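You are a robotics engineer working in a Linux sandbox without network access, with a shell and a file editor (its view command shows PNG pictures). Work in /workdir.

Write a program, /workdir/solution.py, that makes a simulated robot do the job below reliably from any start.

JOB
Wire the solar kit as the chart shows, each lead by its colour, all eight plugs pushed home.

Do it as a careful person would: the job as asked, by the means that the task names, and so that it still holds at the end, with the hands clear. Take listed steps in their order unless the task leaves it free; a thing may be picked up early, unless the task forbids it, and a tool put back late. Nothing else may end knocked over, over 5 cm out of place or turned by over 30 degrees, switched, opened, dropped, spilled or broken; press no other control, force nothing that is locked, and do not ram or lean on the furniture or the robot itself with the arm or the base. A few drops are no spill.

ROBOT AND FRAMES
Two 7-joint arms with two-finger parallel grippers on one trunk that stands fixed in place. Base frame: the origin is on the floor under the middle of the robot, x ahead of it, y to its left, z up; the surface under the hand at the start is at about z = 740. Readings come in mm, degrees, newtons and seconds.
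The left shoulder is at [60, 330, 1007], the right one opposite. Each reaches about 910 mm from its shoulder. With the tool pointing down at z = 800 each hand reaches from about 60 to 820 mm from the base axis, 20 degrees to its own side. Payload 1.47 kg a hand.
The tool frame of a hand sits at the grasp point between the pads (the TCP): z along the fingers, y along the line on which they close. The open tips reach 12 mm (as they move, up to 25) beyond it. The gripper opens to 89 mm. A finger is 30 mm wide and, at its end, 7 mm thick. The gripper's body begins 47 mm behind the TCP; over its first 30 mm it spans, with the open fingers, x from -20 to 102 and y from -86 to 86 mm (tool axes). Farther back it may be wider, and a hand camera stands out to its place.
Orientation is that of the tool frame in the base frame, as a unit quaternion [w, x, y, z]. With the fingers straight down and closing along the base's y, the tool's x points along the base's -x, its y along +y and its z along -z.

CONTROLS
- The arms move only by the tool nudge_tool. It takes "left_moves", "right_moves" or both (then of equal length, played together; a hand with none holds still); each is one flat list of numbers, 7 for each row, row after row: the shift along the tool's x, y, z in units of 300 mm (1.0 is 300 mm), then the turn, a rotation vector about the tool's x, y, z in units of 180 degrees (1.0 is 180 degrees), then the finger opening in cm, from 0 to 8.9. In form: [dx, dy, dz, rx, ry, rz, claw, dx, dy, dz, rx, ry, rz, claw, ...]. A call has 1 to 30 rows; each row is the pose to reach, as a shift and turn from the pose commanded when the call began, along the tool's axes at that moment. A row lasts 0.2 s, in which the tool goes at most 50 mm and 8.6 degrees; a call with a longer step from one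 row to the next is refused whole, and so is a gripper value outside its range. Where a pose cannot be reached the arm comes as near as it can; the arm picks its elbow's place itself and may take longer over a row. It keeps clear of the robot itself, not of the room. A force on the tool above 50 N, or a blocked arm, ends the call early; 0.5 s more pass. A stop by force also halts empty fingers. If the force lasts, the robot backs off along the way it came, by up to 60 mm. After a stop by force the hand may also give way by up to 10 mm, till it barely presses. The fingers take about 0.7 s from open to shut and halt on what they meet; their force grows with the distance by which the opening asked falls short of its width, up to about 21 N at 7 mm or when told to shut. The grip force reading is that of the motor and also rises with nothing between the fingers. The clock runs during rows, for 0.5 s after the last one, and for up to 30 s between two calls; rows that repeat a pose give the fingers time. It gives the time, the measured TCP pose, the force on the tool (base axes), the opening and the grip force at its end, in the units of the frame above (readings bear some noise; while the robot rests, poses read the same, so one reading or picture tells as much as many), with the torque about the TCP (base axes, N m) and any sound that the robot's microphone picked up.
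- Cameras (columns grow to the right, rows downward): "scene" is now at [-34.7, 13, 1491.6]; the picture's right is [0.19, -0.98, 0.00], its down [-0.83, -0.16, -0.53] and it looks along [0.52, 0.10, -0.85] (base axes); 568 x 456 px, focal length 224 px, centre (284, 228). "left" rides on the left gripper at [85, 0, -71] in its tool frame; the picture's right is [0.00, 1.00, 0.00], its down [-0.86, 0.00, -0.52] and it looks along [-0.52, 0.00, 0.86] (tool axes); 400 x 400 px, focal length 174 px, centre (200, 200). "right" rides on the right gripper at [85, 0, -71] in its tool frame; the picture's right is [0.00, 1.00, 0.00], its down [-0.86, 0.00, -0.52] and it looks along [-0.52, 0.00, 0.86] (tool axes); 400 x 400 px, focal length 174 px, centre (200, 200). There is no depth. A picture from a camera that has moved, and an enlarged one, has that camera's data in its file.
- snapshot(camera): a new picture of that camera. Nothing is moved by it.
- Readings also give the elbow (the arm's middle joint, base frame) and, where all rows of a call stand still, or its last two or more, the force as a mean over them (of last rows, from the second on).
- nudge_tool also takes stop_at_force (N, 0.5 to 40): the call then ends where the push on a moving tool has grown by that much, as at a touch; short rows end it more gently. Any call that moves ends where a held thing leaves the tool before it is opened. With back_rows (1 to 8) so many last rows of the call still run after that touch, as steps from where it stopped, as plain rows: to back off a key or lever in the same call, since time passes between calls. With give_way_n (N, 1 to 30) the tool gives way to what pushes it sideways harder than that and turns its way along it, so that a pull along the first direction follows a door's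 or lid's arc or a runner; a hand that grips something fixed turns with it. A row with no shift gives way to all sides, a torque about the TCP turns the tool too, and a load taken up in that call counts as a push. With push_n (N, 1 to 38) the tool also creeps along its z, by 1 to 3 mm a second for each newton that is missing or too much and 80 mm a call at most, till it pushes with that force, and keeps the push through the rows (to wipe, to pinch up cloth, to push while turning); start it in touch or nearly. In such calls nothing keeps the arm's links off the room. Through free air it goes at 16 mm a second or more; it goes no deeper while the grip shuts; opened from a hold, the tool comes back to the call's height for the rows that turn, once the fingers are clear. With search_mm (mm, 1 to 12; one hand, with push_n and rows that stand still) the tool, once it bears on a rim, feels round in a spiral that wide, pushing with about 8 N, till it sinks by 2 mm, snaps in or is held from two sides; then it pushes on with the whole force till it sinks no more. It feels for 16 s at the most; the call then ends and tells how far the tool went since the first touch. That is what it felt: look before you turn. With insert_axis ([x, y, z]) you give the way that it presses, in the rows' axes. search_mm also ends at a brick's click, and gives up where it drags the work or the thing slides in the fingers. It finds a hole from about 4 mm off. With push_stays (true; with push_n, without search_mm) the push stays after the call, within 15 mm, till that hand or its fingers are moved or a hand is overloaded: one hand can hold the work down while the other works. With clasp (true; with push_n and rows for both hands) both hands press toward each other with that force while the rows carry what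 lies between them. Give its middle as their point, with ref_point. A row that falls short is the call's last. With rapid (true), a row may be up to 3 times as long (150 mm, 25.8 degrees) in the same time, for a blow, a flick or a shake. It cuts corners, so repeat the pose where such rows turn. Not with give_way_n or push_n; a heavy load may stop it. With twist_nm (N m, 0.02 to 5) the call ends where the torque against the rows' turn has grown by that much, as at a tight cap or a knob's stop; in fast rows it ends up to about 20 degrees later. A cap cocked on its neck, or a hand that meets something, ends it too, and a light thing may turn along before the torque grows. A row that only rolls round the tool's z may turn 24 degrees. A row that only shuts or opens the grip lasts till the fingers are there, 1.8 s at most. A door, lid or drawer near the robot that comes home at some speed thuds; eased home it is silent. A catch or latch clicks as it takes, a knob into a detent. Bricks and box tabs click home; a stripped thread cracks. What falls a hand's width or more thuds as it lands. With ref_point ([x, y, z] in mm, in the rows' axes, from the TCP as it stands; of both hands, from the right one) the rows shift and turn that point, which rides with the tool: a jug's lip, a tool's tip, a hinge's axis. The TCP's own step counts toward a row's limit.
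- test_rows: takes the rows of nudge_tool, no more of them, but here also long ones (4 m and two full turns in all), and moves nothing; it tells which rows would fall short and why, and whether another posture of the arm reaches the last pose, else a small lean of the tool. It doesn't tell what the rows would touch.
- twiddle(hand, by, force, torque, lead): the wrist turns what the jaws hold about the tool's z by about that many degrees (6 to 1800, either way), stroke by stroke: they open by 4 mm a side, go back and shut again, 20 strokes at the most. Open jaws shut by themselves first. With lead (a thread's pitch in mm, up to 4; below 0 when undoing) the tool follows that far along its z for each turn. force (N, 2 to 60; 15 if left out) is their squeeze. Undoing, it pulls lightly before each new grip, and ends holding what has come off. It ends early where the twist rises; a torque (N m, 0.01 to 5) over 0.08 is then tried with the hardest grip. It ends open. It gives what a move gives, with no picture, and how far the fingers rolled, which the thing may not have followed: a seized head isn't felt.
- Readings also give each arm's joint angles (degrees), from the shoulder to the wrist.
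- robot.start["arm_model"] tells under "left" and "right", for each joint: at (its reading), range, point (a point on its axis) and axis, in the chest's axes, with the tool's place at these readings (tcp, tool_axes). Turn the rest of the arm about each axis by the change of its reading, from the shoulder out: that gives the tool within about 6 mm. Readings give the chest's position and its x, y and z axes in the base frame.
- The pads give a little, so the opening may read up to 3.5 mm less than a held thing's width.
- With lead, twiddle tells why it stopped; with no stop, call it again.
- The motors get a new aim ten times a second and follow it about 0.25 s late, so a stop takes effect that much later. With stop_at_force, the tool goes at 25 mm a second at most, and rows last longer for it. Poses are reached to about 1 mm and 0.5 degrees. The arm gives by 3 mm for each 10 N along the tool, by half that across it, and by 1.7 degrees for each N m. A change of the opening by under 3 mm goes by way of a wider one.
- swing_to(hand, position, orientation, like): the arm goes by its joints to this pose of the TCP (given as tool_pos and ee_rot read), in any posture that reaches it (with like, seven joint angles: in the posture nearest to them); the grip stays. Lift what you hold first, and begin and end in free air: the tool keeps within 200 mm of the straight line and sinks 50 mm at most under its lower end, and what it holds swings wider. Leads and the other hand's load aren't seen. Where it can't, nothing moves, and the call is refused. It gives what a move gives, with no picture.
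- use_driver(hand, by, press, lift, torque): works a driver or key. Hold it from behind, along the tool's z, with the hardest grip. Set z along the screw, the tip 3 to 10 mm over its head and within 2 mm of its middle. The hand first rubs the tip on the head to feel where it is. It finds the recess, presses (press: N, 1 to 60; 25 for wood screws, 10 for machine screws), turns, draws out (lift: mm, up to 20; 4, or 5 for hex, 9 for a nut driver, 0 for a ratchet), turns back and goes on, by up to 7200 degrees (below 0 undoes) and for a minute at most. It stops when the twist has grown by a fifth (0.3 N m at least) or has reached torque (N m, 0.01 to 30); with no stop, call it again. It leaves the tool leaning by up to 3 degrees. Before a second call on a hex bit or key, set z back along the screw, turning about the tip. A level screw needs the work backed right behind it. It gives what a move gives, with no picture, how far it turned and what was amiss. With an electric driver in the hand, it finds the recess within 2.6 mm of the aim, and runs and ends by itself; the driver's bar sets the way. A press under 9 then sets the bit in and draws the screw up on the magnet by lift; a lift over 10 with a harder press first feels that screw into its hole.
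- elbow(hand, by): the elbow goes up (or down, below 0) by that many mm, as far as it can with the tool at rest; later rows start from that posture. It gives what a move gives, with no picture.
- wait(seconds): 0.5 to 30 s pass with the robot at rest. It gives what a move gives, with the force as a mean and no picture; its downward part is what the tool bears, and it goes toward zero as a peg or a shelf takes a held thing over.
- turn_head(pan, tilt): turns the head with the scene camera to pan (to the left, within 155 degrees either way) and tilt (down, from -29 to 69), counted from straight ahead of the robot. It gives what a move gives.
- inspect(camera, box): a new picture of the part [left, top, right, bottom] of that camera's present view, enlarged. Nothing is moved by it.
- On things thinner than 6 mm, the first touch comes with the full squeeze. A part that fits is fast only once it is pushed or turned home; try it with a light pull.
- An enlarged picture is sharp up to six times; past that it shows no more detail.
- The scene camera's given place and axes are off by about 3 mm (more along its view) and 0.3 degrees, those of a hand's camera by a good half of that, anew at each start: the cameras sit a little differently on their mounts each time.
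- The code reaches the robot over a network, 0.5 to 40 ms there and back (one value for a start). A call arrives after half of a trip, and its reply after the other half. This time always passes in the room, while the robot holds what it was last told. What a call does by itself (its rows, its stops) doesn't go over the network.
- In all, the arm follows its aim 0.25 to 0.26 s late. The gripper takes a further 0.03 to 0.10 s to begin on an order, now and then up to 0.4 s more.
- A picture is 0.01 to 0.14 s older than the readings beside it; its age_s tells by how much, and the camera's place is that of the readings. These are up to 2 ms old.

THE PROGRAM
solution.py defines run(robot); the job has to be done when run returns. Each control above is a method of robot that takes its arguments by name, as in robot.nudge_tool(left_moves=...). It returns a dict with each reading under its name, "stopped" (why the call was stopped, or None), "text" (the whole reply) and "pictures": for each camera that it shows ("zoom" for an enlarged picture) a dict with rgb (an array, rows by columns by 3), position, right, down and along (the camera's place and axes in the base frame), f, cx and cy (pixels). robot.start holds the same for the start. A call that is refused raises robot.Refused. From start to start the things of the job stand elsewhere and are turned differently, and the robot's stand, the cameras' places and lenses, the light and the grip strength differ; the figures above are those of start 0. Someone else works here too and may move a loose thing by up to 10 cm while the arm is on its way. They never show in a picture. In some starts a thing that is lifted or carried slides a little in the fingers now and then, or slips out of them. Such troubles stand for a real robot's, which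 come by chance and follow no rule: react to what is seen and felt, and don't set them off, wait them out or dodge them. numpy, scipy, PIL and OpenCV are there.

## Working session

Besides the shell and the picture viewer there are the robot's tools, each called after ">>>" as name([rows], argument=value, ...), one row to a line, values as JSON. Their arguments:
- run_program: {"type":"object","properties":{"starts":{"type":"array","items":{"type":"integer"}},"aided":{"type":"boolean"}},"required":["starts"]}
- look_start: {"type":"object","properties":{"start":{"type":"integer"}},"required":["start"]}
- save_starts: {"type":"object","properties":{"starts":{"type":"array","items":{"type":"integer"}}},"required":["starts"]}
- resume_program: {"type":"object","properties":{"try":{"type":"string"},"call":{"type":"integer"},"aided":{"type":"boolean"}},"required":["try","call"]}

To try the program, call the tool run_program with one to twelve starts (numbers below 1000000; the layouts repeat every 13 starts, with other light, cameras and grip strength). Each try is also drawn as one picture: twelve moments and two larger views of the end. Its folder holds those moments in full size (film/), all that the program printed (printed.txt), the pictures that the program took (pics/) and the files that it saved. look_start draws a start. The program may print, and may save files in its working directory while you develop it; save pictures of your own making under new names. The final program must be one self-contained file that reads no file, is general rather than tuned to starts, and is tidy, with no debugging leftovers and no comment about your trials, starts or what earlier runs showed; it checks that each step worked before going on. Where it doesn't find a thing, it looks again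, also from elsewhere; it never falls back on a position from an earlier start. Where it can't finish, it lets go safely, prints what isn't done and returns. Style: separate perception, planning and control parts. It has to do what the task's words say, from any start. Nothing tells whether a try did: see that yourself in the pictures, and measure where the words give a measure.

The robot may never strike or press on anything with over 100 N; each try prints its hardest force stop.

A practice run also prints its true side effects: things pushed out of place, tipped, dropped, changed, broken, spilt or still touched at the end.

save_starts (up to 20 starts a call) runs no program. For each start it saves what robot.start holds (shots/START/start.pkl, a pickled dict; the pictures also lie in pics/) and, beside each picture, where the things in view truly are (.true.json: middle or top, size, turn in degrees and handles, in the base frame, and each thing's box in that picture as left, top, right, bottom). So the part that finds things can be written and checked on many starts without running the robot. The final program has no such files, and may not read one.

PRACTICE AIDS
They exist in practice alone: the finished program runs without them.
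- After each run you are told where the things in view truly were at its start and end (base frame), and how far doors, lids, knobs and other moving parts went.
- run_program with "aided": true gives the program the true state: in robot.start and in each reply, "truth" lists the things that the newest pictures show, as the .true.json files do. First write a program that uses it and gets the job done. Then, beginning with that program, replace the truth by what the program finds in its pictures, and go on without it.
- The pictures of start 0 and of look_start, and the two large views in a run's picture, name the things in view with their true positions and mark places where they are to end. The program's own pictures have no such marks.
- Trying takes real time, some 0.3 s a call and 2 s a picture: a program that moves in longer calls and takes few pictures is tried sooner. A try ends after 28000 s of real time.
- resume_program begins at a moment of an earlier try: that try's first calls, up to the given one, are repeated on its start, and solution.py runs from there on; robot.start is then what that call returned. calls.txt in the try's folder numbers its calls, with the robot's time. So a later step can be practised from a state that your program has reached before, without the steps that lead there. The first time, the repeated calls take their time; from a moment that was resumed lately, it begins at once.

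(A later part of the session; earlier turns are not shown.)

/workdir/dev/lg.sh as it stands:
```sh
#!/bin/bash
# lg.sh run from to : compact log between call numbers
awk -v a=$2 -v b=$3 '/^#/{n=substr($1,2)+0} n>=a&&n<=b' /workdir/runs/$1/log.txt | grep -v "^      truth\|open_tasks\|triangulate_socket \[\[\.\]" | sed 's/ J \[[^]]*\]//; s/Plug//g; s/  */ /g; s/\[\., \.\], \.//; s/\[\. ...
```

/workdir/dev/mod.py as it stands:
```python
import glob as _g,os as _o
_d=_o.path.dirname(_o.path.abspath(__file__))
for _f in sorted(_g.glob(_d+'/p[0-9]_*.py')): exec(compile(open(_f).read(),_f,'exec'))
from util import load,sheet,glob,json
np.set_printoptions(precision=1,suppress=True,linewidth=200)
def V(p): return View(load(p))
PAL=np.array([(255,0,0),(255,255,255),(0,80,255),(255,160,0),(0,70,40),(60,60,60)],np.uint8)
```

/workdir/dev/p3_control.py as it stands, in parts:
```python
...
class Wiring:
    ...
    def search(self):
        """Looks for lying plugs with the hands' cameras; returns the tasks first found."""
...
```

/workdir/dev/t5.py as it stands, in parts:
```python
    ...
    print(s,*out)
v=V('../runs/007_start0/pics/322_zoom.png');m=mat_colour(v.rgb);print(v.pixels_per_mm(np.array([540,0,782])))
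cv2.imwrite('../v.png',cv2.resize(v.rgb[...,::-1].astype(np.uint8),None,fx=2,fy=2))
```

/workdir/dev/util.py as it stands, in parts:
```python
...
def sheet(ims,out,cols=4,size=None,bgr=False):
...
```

```bash
cd /workdir/dev; ./lg.sh 009_start14 186 210; ./lg.sh 009_start14 508 543; ./lg.sh 009_start14 611 631; cat > show.py <<'E'
import sys
from util import *
run=sys.argv[1];ims=[]
for n in sys.argv[4:]:
    f=glob.glob(f'../runs/{run}/pics/{int(n):03d}_*.png')[0];im=cv2.imread(f)
    S=int(sys.argv[3]);im=cv2.resize(im,(int(im.shape[1]*S/im.shape[0]),S),interpolation=cv2.INTER_AREA if S<im.shape[0] else cv2.INTER_CUBIC)
    cv2.putText(im,n,(4,18),0,0.6,(0,255,255),2);ims.append(im)
sheet(ims,'../v.png',int(sys.argv[2]),bgr=True)
E
ls ../runs/009_start14/pics | grep png | sed 's/_zoom.png//' | tr '\n' ' '
```

```text
#186 inspect right
 = triangulate_socket [[., .], [643.4 57.5 778.5], [ 1. 0. -0.]] -> [635.6 59.4 782. ]
#187 nudge r t191.0 n5 [478.3 31.4 833.5] F [ 0.2 0.1 -0.5] w 21.7 0.0 
#188 inspect right
 = fit_plug [(orange [496.9 -24. 746. ] yaw 7.5 pitch 0.0), ] -> [(orange [497.4 -23.9 746. ] yaw 9.9 pitch 0.0), [1.000, 1.000, 0.850]]
 = can_grasp (orange [497.4 -23.9 746. ] yaw 9.9 pitch 0.0) True 0.012
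#189 nudge r t192.5 n4 [484.2 -24.4 790.4] F [-0.2 0.4 0.4] w 21.7 0.1 
#190 inspect right
 = fit_plug [(orange [497.4 -23.9 746. ] yaw 9.9 pitch 0.0), ] -> [(orange [496.5 -23.6 746.9] yaw 9.8 pitch -0.3), [1.000, 1.000, 0.950]]
#191 nudge r t194.3 n1 [486.7 -23.5 771.3] F [ 0.5 0.4 -0.1] w 21.7 0.0 stopped in row 1 (right hand): the force on the tool changed by as much as was asked; the commanded pose now lies on the row's l
#192 nudge r t195.2 n2 [486.7 -24.2 770.6] F [-0.2 3.5 4.2] w 22.6 1.3 
#193 nudge r t196.2 n2 [487.5 -26.8 768.7] F [1.3 2. 2.7] w 22.2 0.8 
#194 nudge r t197.1 n2 [487. -26.6 768.7] F [ 3.5 -0.3 3.3] w 22.2 0.4 
#195 nudge r t198.4 n2 [485.8 -26.2 768.3] F [-0.3 1.5 5.9] w 12.0 28.0 
#196 nudge r t201.1 n11 [578.5 55.6 801.7] F [0.4 0.5 0.5] w 12.0 27.6 
#197 inspect right
 = fit_plug [(orange [589.6 56.4 780.3] yaw 0.2 pitch -0.0), ] -> [(orange [582.5 55.3 784.8] yaw 0.2 pitch -5.2), [0.533, 0.375, 0.750]]
>> put_down [., right, Task((orange [505.6 -24.7 746. ] yaw 7.5 pitch 0.0) -> 3)]
 = free_spot [., Task((orange [505.6 -24.7 746. ] yaw 7.5 pitch 0.0) -> 3), .] -> (orange [508.3 110.3 746. ] yaw 0.1 pitch -0.0)
#198 nudge r t203.8 n10 [499.9 107.6 780.7] F [ 0.4 -0.4 -0.6] w 12.0 28.0 
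#199 nudge r t204.8 n1 [500.3 107.3 768.6] F [-0.7 -1. 0.4] w 12.0 28.0 
!! plug_in the orange plug has slid in the fingers
#200 nudge r t206.0 n2 [500.2 107.3 768.6] F [-0.4 -0.3 0.1] w 21.6 0.0 
!! work the orange plug has slid in the fingers
#201 nudge r t210.4 n16 [ 332.8 -399.3 1022.7] F [ 0. 0.7 -1. ] w 21.6 0.1 
>> work [.]
#202 inspect scene
 filled PANEL SOLAR 1 2 C
 = can_grasp (white [573.2 177.4 746. ] yaw 0.0 pitch 0.0) False 0.044
 = can_grasp (orange [519.3 105.3 746. ] yaw 0.0 pitch 0.0) True 0.000
#203 test right every row is in reach
>> plug_in [., right, Task((orange [519.3 105.3 746. ] yaw 0.0 pitch 0.0) -> 3)]
#204 nudge r t214.3 n13 [504.6 48.4 835.6] F [ 0. 0.5 -0.1] w 21.6 0.0 
#205 inspect right
 = fit_plug [(orange [516.5 108.2 746. ] yaw 0.0 pitch 0.0), ] -> [(orange [513.5 107. 746. ] yaw -0.9 pitch 0.0), [1.000, 1.000, 0.850]]
 = can_grasp (orange [513.5 107. 746. ] yaw -0.9 pitch 0.0) True 0.000
#206 nudge r t215.8 n4 [504.8 103.8 788.6] F [-0.2 0.2 -0.3] w 21.6 0.1 
#207 inspect right
 = fit_plug [(orange [513.5 107. 746. ] yaw -0.9 pitch 0.0), ] -> [(orange [512.5 106.6 746.6] yaw -0.8 pitch -0.8), [0.267, 1.000, 0.950]]
!! plug_in the orange plug has moved
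!! work the orange plug has moved
#208 nudge r t220.2 n15 [ 330.8 -399.7 1016.2] F [ 0.2 -0.1 -0.4] w 21.6 0.0 
>> work [.]
#209 inspect scene
 filled PANEL SOLAR 1 2 C
 = can_grasp (white [571.2 177.4 746. ] yaw 0.0 pitch 0.0) False 0.063
 = can_grasp (orange [ 503.8 -122.7 746. ] yaw -30.0 pitch 0.0) True 0.282
 = can_grasp (orange [519.3 105.3 746. ] yaw 0.0 pitch 0.0) True 0.000
#210 test right every row is in reach
>> plug_in [., right, Task((orange [519.3 105.3 746. ] yaw 0.0 pitch 0.0) -> 3)]
#508 test right every row is in reach
>> plug_in [., right, Task((orange [ 515.9 -172.7 746. ] yaw 15.0 pitch 0.0) -> 3)]
#509 nudge r t674.7 n10 [ 484.4 -120.6 831.4] F [ 0.6 -0.8 -0.2] w 21.8 0.0 
#510 inspect right
 = fit_plug [(orange [ 511.2 -171. 746. ] yaw 15.0 pitch 0.0), ] -> [(orange [ 511.3 -170.3 746. ] yaw 16.7 pitch 0.0), [1.000, 1.000, 0.400]]
 = can_grasp (orange [ 511.3 -170.3 746. ] yaw 16.7 pitch 0.0) True 0.000
#511 nudge r t676.1 n4 [ 501.5 -171.9 787.4] F [-0.7 0.4 -0.1] w 21.8 0.1 
#512 inspect right
 = fit_plug [(orange [ 511.3 -170.3 746. ] yaw 16.7 pitch 0.0), ] -> [(orange [ 508.4 -170.3 747.9] yaw 18.8 pitch 7.6), [1.000, 1.000, 0.850]]
#513 nudge r t677.5 n1 [ 498.9 -172.8 769.9] F [ 0.2 -0.2 0.4] w 21.8 0.0 
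#514 nudge r t678.4 n2 [ 498.2 -173.9 770. ] F [ 1.1 -0.7 0.4] w 21.8 0.0 
#515 nudge r t679.3 n2 [ 498. -174. 768.6] F [-0.1 -0.2 -0.1] w 21.8 0.1 
#516 nudge r t680.2 n2 [ 497.9 -174. 768.6] F [0. 0.1 0.6] w 21.8 0.0 
#517 nudge r t681.4 n2 [ 497.9 -174. 768.6] F [ 0.7 -0.5 0. ] w 12.1 28.2 
#518 nudge r t685.1 n16 [579.2 59. 800.9] F [-0.1 -0.2 -0.9] w 12.1 27.8 
#519 inspect right
 = fit_plug [(orange [589.2 59.2 779.6] yaw 0.3 pitch 4.4), ] -> [(orange [589. 58.6 779.9] yaw 0.3 pitch 3.7), [0.867, 0.188, 0.900]]
#520 nudge r t686.5 n4 [598. 60.8 800.2] F [ 0.4 -0.5 0.6] w 12.1 27.9 
#521 nudge r t687.5 n2 [599.3 59.4 801.5] F [-0.4 -0.3 -0.1] w 12.1 28.4 
#522 nudge r t688.4 n2 [599.3 59.4 801.4] F [-0.2 -0.4 -0.8] w 12.1 27.6 
#523 nudge r t689.3 n2 [600.1 59.8 802.4] F [ 0. -0.5 0.9] w 12.1 27.7 
#524 nudge r t690.2 n2 [601.5 59.6 801.5] F [-0.9 -0.2 -0.4] w 12.1 28.1 
#525 nudge r t691.2 n2 [602.5 59.6 801.3] F [-1.5 1.5 -0.5] w 12.1 28.0 
#526 nudge r t692.1 n2 [603.5 59.5 801.4] F [-3.1 0.8 0.3] w 12.1 27.7 
#527 nudge r t693.0 n2 [604.1 59.5 801.4] F [-4.1 0.8 0.3] w 12.1 27.9 
#528 nudge r t694.0 n2 [605.4 59.6 801.4] F [-4.7 0.1 -0.9] w 12.1 27.5 
#529 nudge r t694.9 n2 [605.8 59.8 801.6] F [-8. -1.3 0.6] w 12.1 27.9 
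#530 nudge r t695.8 n2 [606.5 59.5 801.7] F [-9.3 0.4 -0.2] w 12.1 27.6 
#531 nudge r t696.8 n2 [607.1 59.8 802. ] F [-11.5 -3. 2.1] w 12.1 27.5 
#532 nudge r t697.7 n2 [608.2 59.5 801.9] F [-13.1 -2.6 1.9] w 12.1 27.8 
#533 nudge r t698.6 n2 [608.5 59.5 802. ] F [-14. -2.9 1.6] w 12.1 27.8 
#534 nudge r t699.5 n2 [608.7 59.8 802.1] F [-15.9 -4.5 1.7] w 12.1 27.7 
#535 nudge r t700.5 n2 [609.4 59.9 802.4] F [-18.5 -5.1 1.7] w 12.1 27.9 
 = push_in [right, (orange [-4.9 -0.4 22.6] yaw 179.9 pitch 9.0), [635.6 59.4 782. ], [ 1. 0. -0.]] -> False
#536 nudge r t702.0 n5 [609.4 60. 802.5] F [-2. -1.8 0.2] w 12.1 28.0 
#537 nudge r t703.1 n3 [609.4 60.3 802.5] F [-4.5 -5.8 1.3] w 12.1 28.0 
#538 nudge r t704.3 n3 [609.3 59.7 802.5] F [1.3 2.6 0.3] w 12.1 27.7 
#539 nudge r t705.4 n3 [608.9 59.9 802.4] F [ 1.8 -0.4 0.5] w 12.1 28.5 
 = pin_is_caught [right, [ 1. 0. -0.]] -> True
#540 nudge r t706.5 n2 [608.7 61. 802.4] F [-0.7 -0.8 0.3] w 21.5 0.0 
>> secure [., right, Socket(3 [643.4 57.5 778.5] {'right': array([635.6, 59.4, 782. ]), 'left': array([638. , 61.3, 780.2])})]
#541 nudge r t707.6 n3 [586.3 57.3 838.1] F [0.1 0.4 0.3] w 21.5 0.0 
#542 inspect right
 = fit_plug [(orange [617.6 59.3 782. ] yaw 0.1 pitch 0.0), ] -> [(orange [618.3 59.4 781.5] yaw 1.3 pitch 1.9), [1.000, 1.000, 1.000]]
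#543 nudge r t711.0 n14 [ 326.9 -400. 1019.3] F [-0.2 0. 0.4] w 21.5 0.0 
#611 inspect scene
 filled PANEL SOLAR 1 2 3 A B C
>> secure [., left, Socket(PANEL [642.8 377.6 778.5] {'left': array([637.7, 381.1, 780.4])})]
#612 nudge l t805.5 n10 [588.2 377.1 840.2] F [-0.1 -0.9 -0.3] w 21.3 0.1 
#613 inspect left
 = fit_plug [(red [619.7 381. 780.4] yaw 0.1 pitch 0.0), ] -> [(red [623.3 381. 780.6] yaw 0.5 pitch -0.7), [1.000, 1.000, 1.000]]
>> secure [., left, Socket(SOLAR [643.2 207.8 778.5] {'left': array([637.8, 211.4, 780.4])})]
#614 nudge l t807.4 n6 [587.7 206.3 843.1] F [-0.7 -0.9 0.6] w 21.3 0.1 
#615 inspect left
 = fit_plug [(red [619.8 211.4 780.4] yaw 0.1 pitch 0.0), ] -> [(red [622.7 211.1 780.7] yaw 0.6 pitch -0.9), [1.000, 1.000, 1.000]]
>> secure [., left, Socket(1 [643.2 157.6 778.5] {'left': array([637.7, 161.2, 780.5])})]
#616 nudge l t808.8 n4 [587.3 156.9 842.9] F [0.4 1. 0.1] w 21.3 0.1 
#617 inspect left
 = fit_plug [(white [619.7 161.2 780.5] yaw 0.1 pitch 0.0), ] -> [(white [622.6 161.5 780.6] yaw -0.7 pitch -0.3), [1.000, 1.000, 0.950]]
>> secure [., left, Socket(2 [643.3 107.6 778.4] {'left': array([639.1, 111.4, 779. ])})]
#618 nudge l t810.2 n4 [590.2 108.2 840.6] F [-0.7 -0.6 0.6] w 21.3 0.2 
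#619 inspect left
 = fit_plug [(blue [621.1 111.4 779. ] yaw 0.1 pitch 0.0), ] -> [(blue [624.7 110.5 778.3] yaw 2.4 pitch 2.4), [1.000, 0.875, 0.800]]
#620 nudge l t813.0 n11 [ 332.8 428.9 1024.9] F [-0.5 0. 0.8] w 21.3 0.1 
>> secure [., right, Socket(3 [643.4 57.5 778.5] {'right': array([635.6, 59.4, 782. ]), 'left': array([638. , 61.3, 780.2])})]
#621 nudge r t816.6 n15 [587.5 55.6 833.7] F [-0.4 -0.8 -0.7] w 21.8 0.2 
#622 inspect right
 = fit_plug [(orange [617.6 59.3 782. ] yaw 0.1 pitch 0.0), ] -> [(orange [618.9 59. 781.5] yaw 1.4 pitch 1.9), [1.000, 1.000, 1.000]]
>> secure [., right, Socket(A [643.6 -42.8 778.4] {'right': array([635.6, -40.3, 782. ])})]
#623 nudge r t818.2 n5 [588. -43.3 832.1] F [-0.3 0. 0.2] w 21.8 0.2 
#624 inspect right
 = fit_plug [(orange [617.6 -40.4 782. ] yaw 0.1 pitch 0.0), ] -> [(orange [621.9 -39.7 781.9] yaw -0.7 pitch 0.4), [1.000, 1.000, 1.000]]
>> secure [., right, Socket(B [ 643.8 -113.1 778.4] {'right': array([ 634.9, -110.5, 782.8])})]
#625 nudge r t819.8 n4 [ 588. -115.5 832.2] F [-0.6 0.5 0.4] w 21.8 0.0 
#626 inspect right
 = fit_plug [(white [ 616.9 -110.6 782.8] yaw 0.1 pitch 0.0), ] -> [(white [ 619.9 -110.5 784.6] yaw -0.0 pitch -6.6), [1.000, 1.000, 0.600]]
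>> secure [., right, Socket(C [ 643.9 -183.4 778.4] {'right': array([ 635. , -180.5, 783.1])})]
#627 nudge r t821.4 n4 [ 589.4 -186.5 834.6] F [0. 0.6 0.1] w 21.8 0.0 
#628 inspect right
 = fit_plug [(blue [ 617. -180.6 783.1] yaw 0.1 pitch 0.0), ] -> [(blue [ 619.8 -180.1 783.2] yaw -1.5 pitch -0.6), [1.000, 1.000, 1.000]]
#629 nudge r t824.7 n10 [ 330.5 -398.5 1019.8] F [0.4 0.3 0.9] w 21.8 0.0 
#630 swing r t826.5 n0 [ 329.5 -400.2 1019.9] F [ 0.5 -0.7 0.4] w 21.8 0.0 
000_left.png 000_right.png 000_scene.png 004_scene.png 005 006 007 008 011 014 016 018 027 050 054 056 059 061 067 088 092 094 096 098 107 132 135 137 140 142 149 171 175 177 179 181 187 208 211 214 216 218 226 231 235 237 239 242 244 252 275 278 280 291 295 297 306 318 329 332 334 342 347 350 353 356 358 365 372 375 377 382 404 407 409 414 416 427 431 433 439 444 447 450 456 462 476 479 481 485 487 496 508 511 513 516 518 530 533 535 541 548 557 560 562 570 593 596 608 611 613 616 618 620 631 634 636 642 665 667 669 671 673 676 678 680 682 
```

```bash
cd /workdir/dev; cat >> util.py <<'E'
def picmap(run):
    import re
    ns=[int(m) for m in re.findall(r'^#(\d+) (?:inspect|snapshot)',open(f'/workdir/runs/{run}/log.txt').read(),re.M)]
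    fs=sorted([f for f in glob.glob(f'/workdir/runs/{run}/pics/*.png') if '/000_' not in f],key=lambda f:int(f.split('/')[-1].split('_')[0]))
    return dict(zip(ns,fs))
E
sed -i "s|    f=glob.glob(f'../runs/{run}/pics/{int(n):03d}_\*.png')\[0\];|    f=picmap(run)[int(n)];|" show.py; sed -i 's/^from util import load,sheet,glob,json/from util import load,sheet,glob,json,picmap/' mod.py; head -30 ../runs/009_start14/calls.txt | cut -c1-100; python show.py 009_start14 4 400 613 615 617 619 622 624 626 628 188 190 197 207
```

```text
1 1.4 s swing_to
2 3.0 s swing_to
3 4.2 s turn_head
4 4.2 s snapshot
5 4.2 s inspect
6 4.3 s inspect
7 4.8 s inspect
8 5.0 s inspect
9 5.9 s test_rows
10 8.6 s nudge_tool
11 8.6 s inspect
12 10.2 s nudge_tool
13 10.2 s inspect
14 11.8 s nudge_tool
15 11.8 s inspect
16 13.2 s nudge_tool
17 13.2 s inspect
18 14.6 s nudge_tool
19 15.5 s nudge_tool
20 16.4 s nudge_tool
21 17.4 s nudge_tool
22 18.5 s nudge_tool
23 21.4 s nudge_tool
24 21.4 s inspect
25 22.8 s nudge_tool
26 23.8 s nudge_tool
27 24.7 s nudge_tool
28 25.6 s nudge_tool
29 26.5 s nudge_tool
30 27.5 s nudge_tool
```

View /workdir/v.png

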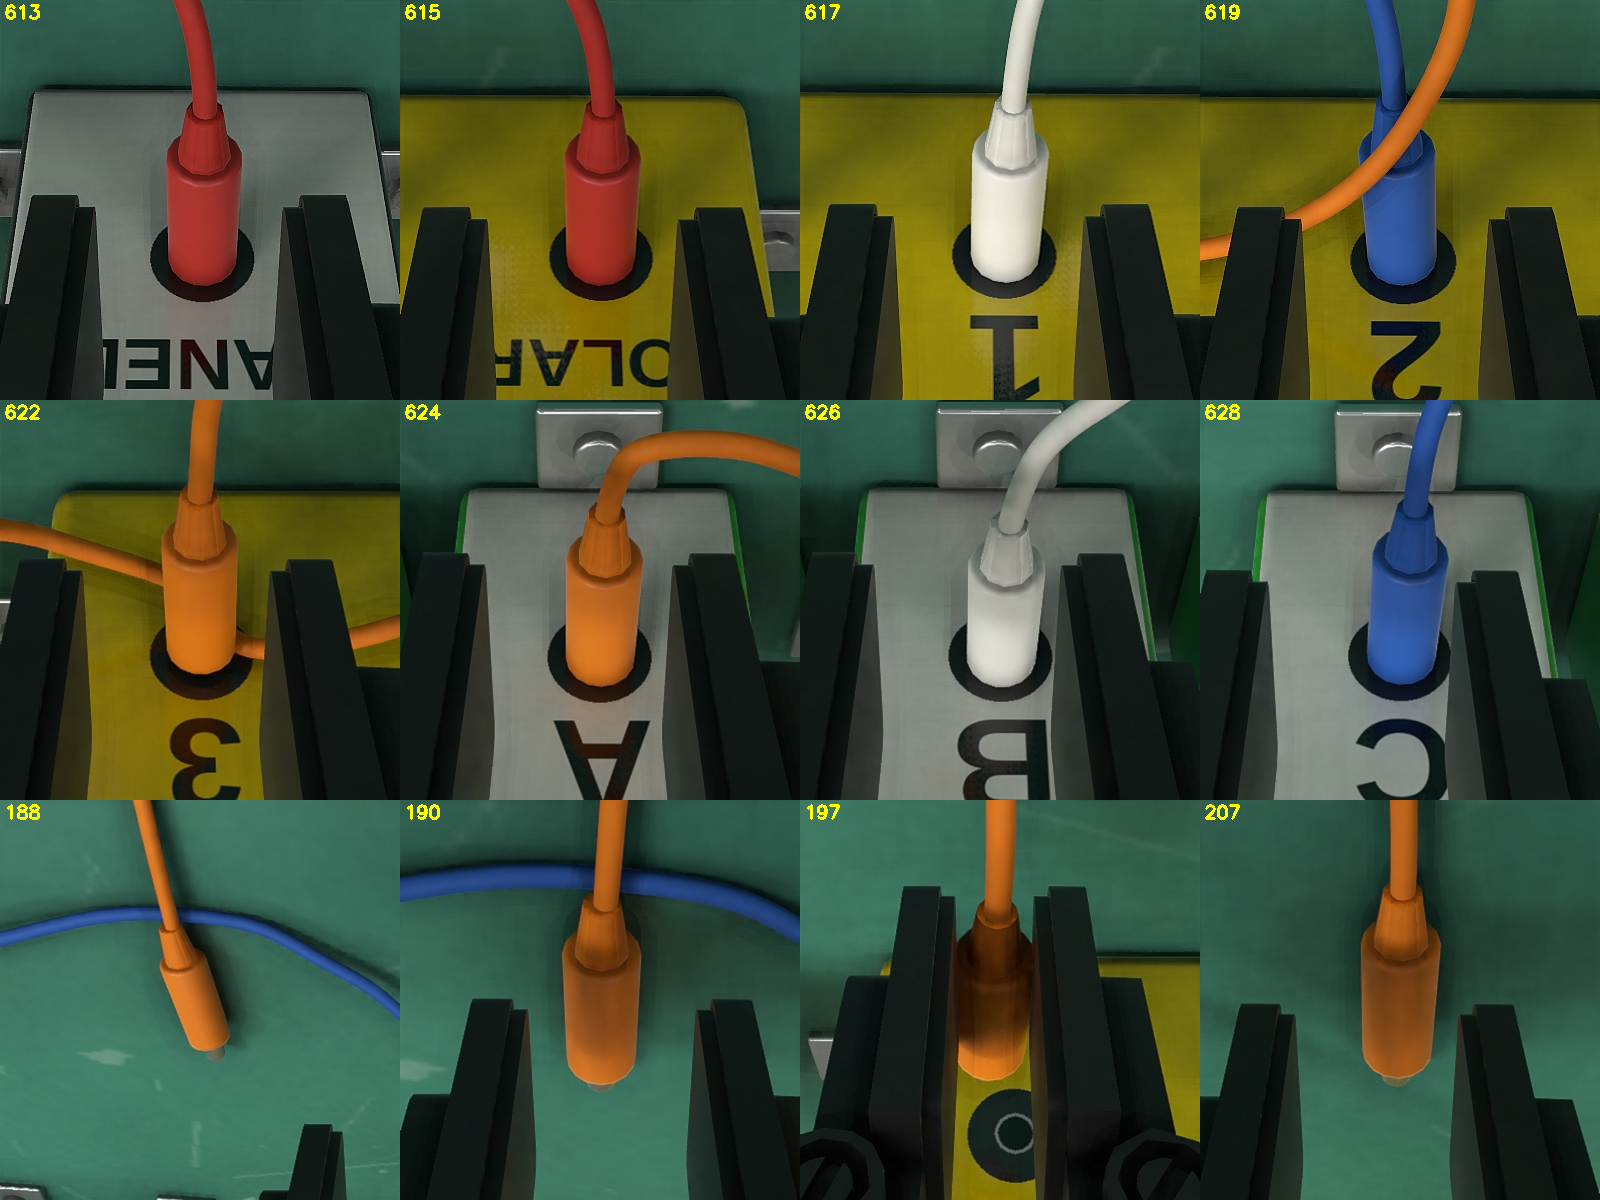

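```bash
cd /workdir/dev; cat > heads.py <<'E'
import sys,re
from util import *
run=sys.argv[1];a,b=int(sys.argv[2]),int(sys.argv[3]);m=picmap(run);L=open(f'../runs/{run}/log.txt').read().split('\n');ims=[]
for i,l in enumerate(L):
    g=re.match(r'#(\d+) inspect scene',l)
    if g and a<=int(g[1])<=b and L[i-1].startswith('>> work'):
        im=cv2.imread(m[int(g[1])])[90:370];im=cv2.resize(im,None,fx=1.1,fy=1.1)
        nx=next((x for x in L[i:] if x.startswith('>> ')),'')
        t=re.search(r'>> (\w+) \[\., (\w+), Task\(Plug\((\w+).*-> (\w+)',nx)
        cv2.putText(im,g[1]+' '+(' '.join(t.groups()) if t else ''),(4,18),0,0.6,(0,255,255),2);ims.append(im)
sheet(ims,'../v.png',3,bgr=True)
E
python heads.py 009_start14 0 420; awk '{print $4}' ../runs/009_start14/calls.txt | sort | uniq -c; tail -3 ../runs/009_start14/calls.txt
```

```text
    123 inspect
    456 nudge_tool
      1 snapshot
     12 swing_to
     37 test_rows
      1 turn_head
      1 wait
629 824.7 s nudge_tool
630 826.5 s swing_to
631 827.6 s wait
```

View /workdir/v.png

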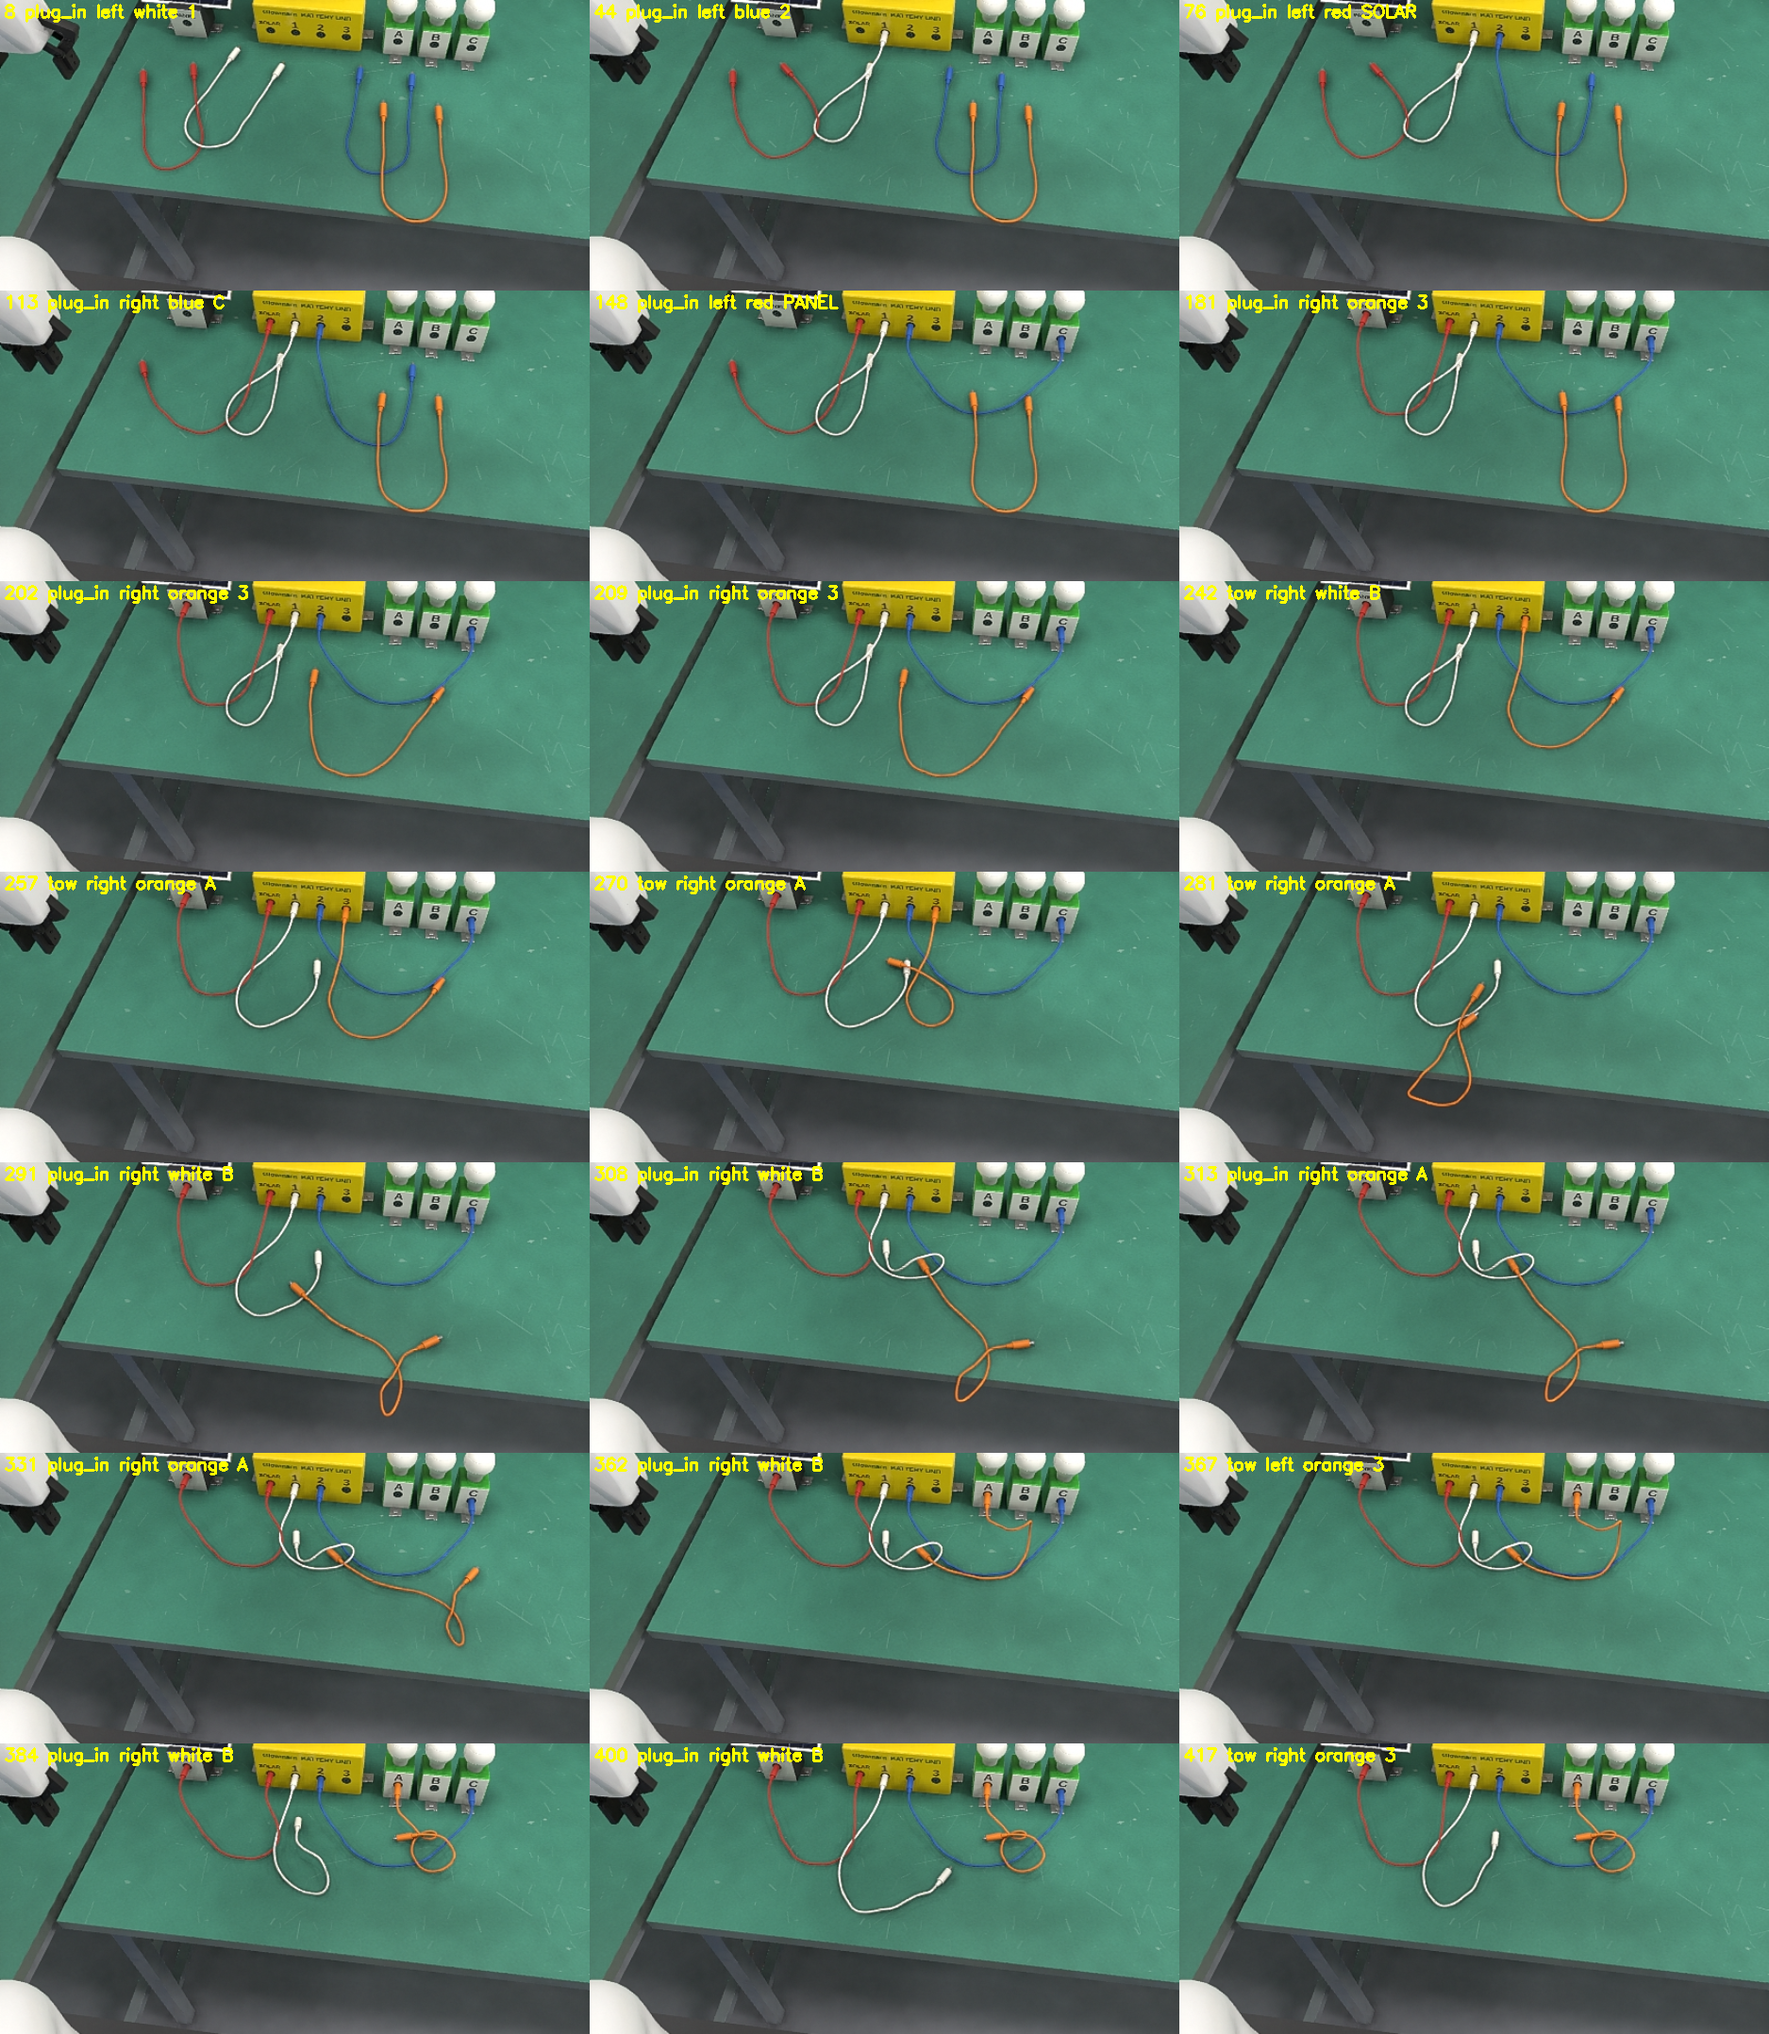

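```bash
cd /workdir/dev; for r in 009_start14 009_start17; do grep -v "^      truth" ../runs/$r/log.txt | awk '/inspect/{n=$1} /fit_plug/{f=$0} /^!! plug_in/{print n, $0, "|", f} ' | sed 's/Plug//g; s/  */ /g; s/= fit_plug//; s/!! plug_in the//' | cut -c1-230; done; python show.py 009_start14 4 400 303 325 395 411 492 433 438 463 559 566 311 365
```

```text
#197  orange plug has slid in the fingers |  [(orange [589.6 56.4 780.3] yaw 0.2 pitch -0.0), [.], .] -> [(orange [582.5 55.3 784.8] yaw 0.2 pitch -5.2), [0.533, 0.375, 0.750]]
#207  orange plug has moved |  [(orange [513.5 107. 746. ] yaw -0.9 pitch 0.0), [., .], .] -> [(orange [512.5 106.6 746.6] yaw -0.8 pitch -0.8), [0.267, 1.000, 0.950]]
#303  white plug has slid in the fingers |  [(white [ 589.4 -113.7 781.2] yaw -0.1 pitch -0.1), [.], .] -> [(white [ 585.2 -114.7 784.6] yaw -0.1 pitch -3.9), [1.000, 0.312, 0.650]]
#311 re is no room for the fingers at the white plug |  [(white [535.5 143.3 746. ] yaw 15.0 pitch 0.0), [.], .] -> [(white [533.4 142.9 746. ] yaw 11.6 pitch 0.0), [1.000, 1.000, 0.850]]
#325  orange plug has slid in the fingers |  [(orange [589.8 -42.4 782. ] yaw -0.0 pitch 0.0), [.], .] -> [(orange [587.8 -43.1 782.5] yaw -0.0 pitch -1.4), [1.000, 0.188, 0.900]]
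#365 re is no room for the fingers at the white plug |  [(white [535.5 143.3 746. ] yaw 7.5 pitch 0.0), [.], .] -> [(white [533.6 144. 746. ] yaw 8.9 pitch 0.0), [1.000, 1.000, 0.950]]
#395  white plug has slid in the fingers |  [(white [ 591.6 -116.1 788.2] yaw 0.1 pitch -11.8), [.], .] -> [(white [ 576. -115.4 793.3] yaw 0.1 pitch -13.8), [0.867, 0.438, 0.300]]
#411  white plug has slid in the fingers |  [(white [ 590.5 -115.1 782. ] yaw -0.1 pitch 0.2), [.], .] -> [(white [ 585.5 -115.3 783.2] yaw -0.1 pitch 3.0), [0.667, 0.375, 0.400]]
#433  orange plug isn't where it was |  [(orange [441.6 51.6 746. ] yaw 75.0 pitch 0.0), [.], .] -> [(orange [440. 48.8 746. ] yaw 73.3 pitch 0.0), [0.867, 0.375, 0.200]]
#438  orange plug isn't where it was |  [(orange [443.5 53.3 746. ] yaw 75.0 pitch 0.0), [.], .] -> [(orange [442.5 55.3 746. ] yaw 80.2 pitch 0.0), [0.000, 0.562, 0.350]]
#463  orange plug isn't where it was |  [(orange [471.5 55.2 746. ] yaw 60.0 pitch 0.0), [.], .] -> [(orange [471.1 58.1 746. ] yaw 66.3 pitch 0.0), [0.000, 0.625, 0.400]]
#468  orange plug isn't where it was |  [(orange [471.1 58.4 746. ] yaw 60.0 pitch 0.0), [.], .] -> [(orange [470.8 58.7 746. ] yaw 62.5 pitch 0.0), [0.000, 0.562, 0.500]]
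#492  orange plug has slid in the fingers |  [(orange [589.5 58.1 778.9] yaw -0.0 pitch -0.0), [.], .] -> [(orange [587. 57.6 779.4] yaw -0.0 pitch -1.6), [1.000, 0.250, 1.000]]
#559  white plug isn't where it was |  [(white [439.5 58. 746. ] yaw -30.0 pitch 0.0), [.], .] -> [(white [440.7 57.1 746. ] yaw -27.7 pitch 0.0), [0.000, 0.500, 0.500]]
#566  white plug has moved |  [(white [434.5 60.5 746. ] yaw -28.6 pitch 0.0), [., .], .] -> [(white [434.2 59.5 748. ] yaw -22.5 pitch -12.2), [0.333, 0.000, 0.100]]
#195  orange plug isn't where it was |  [(red [491.6 161.4 777.6] yaw 0.3 pitch 0.4), [.], .] -> [(red [491.4 163.3 778. ] yaw 0.3 pitch -0.3), [0.467, 0.375, 1.000]]
#200  orange plug isn't where it was |  [(red [491.6 161.4 777.6] yaw 0.3 pitch 0.4), [.], .] -> [(red [491.4 163.3 778. ] yaw 0.3 pitch -0.3), [0.467, 0.375, 1.000]]
#258  orange plug has slid in the fingers |  [(orange [491.6 10. 779.4] yaw 0.2 pitch 0.2), [.], .] -> [(orange [487.8 11.5 779.8] yaw 0.2 pitch -0.6), [1.000, 0.500, 1.000]]
#275  orange plug has slid in the fingers |  [(orange [489.9 8.9 783.2] yaw -0.4 pitch 0.0), [.], .] -> [(orange [487.9 6.3 784.3] yaw -0.4 pitch -2.2), [1.000, 0.250, 0.900]]
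```

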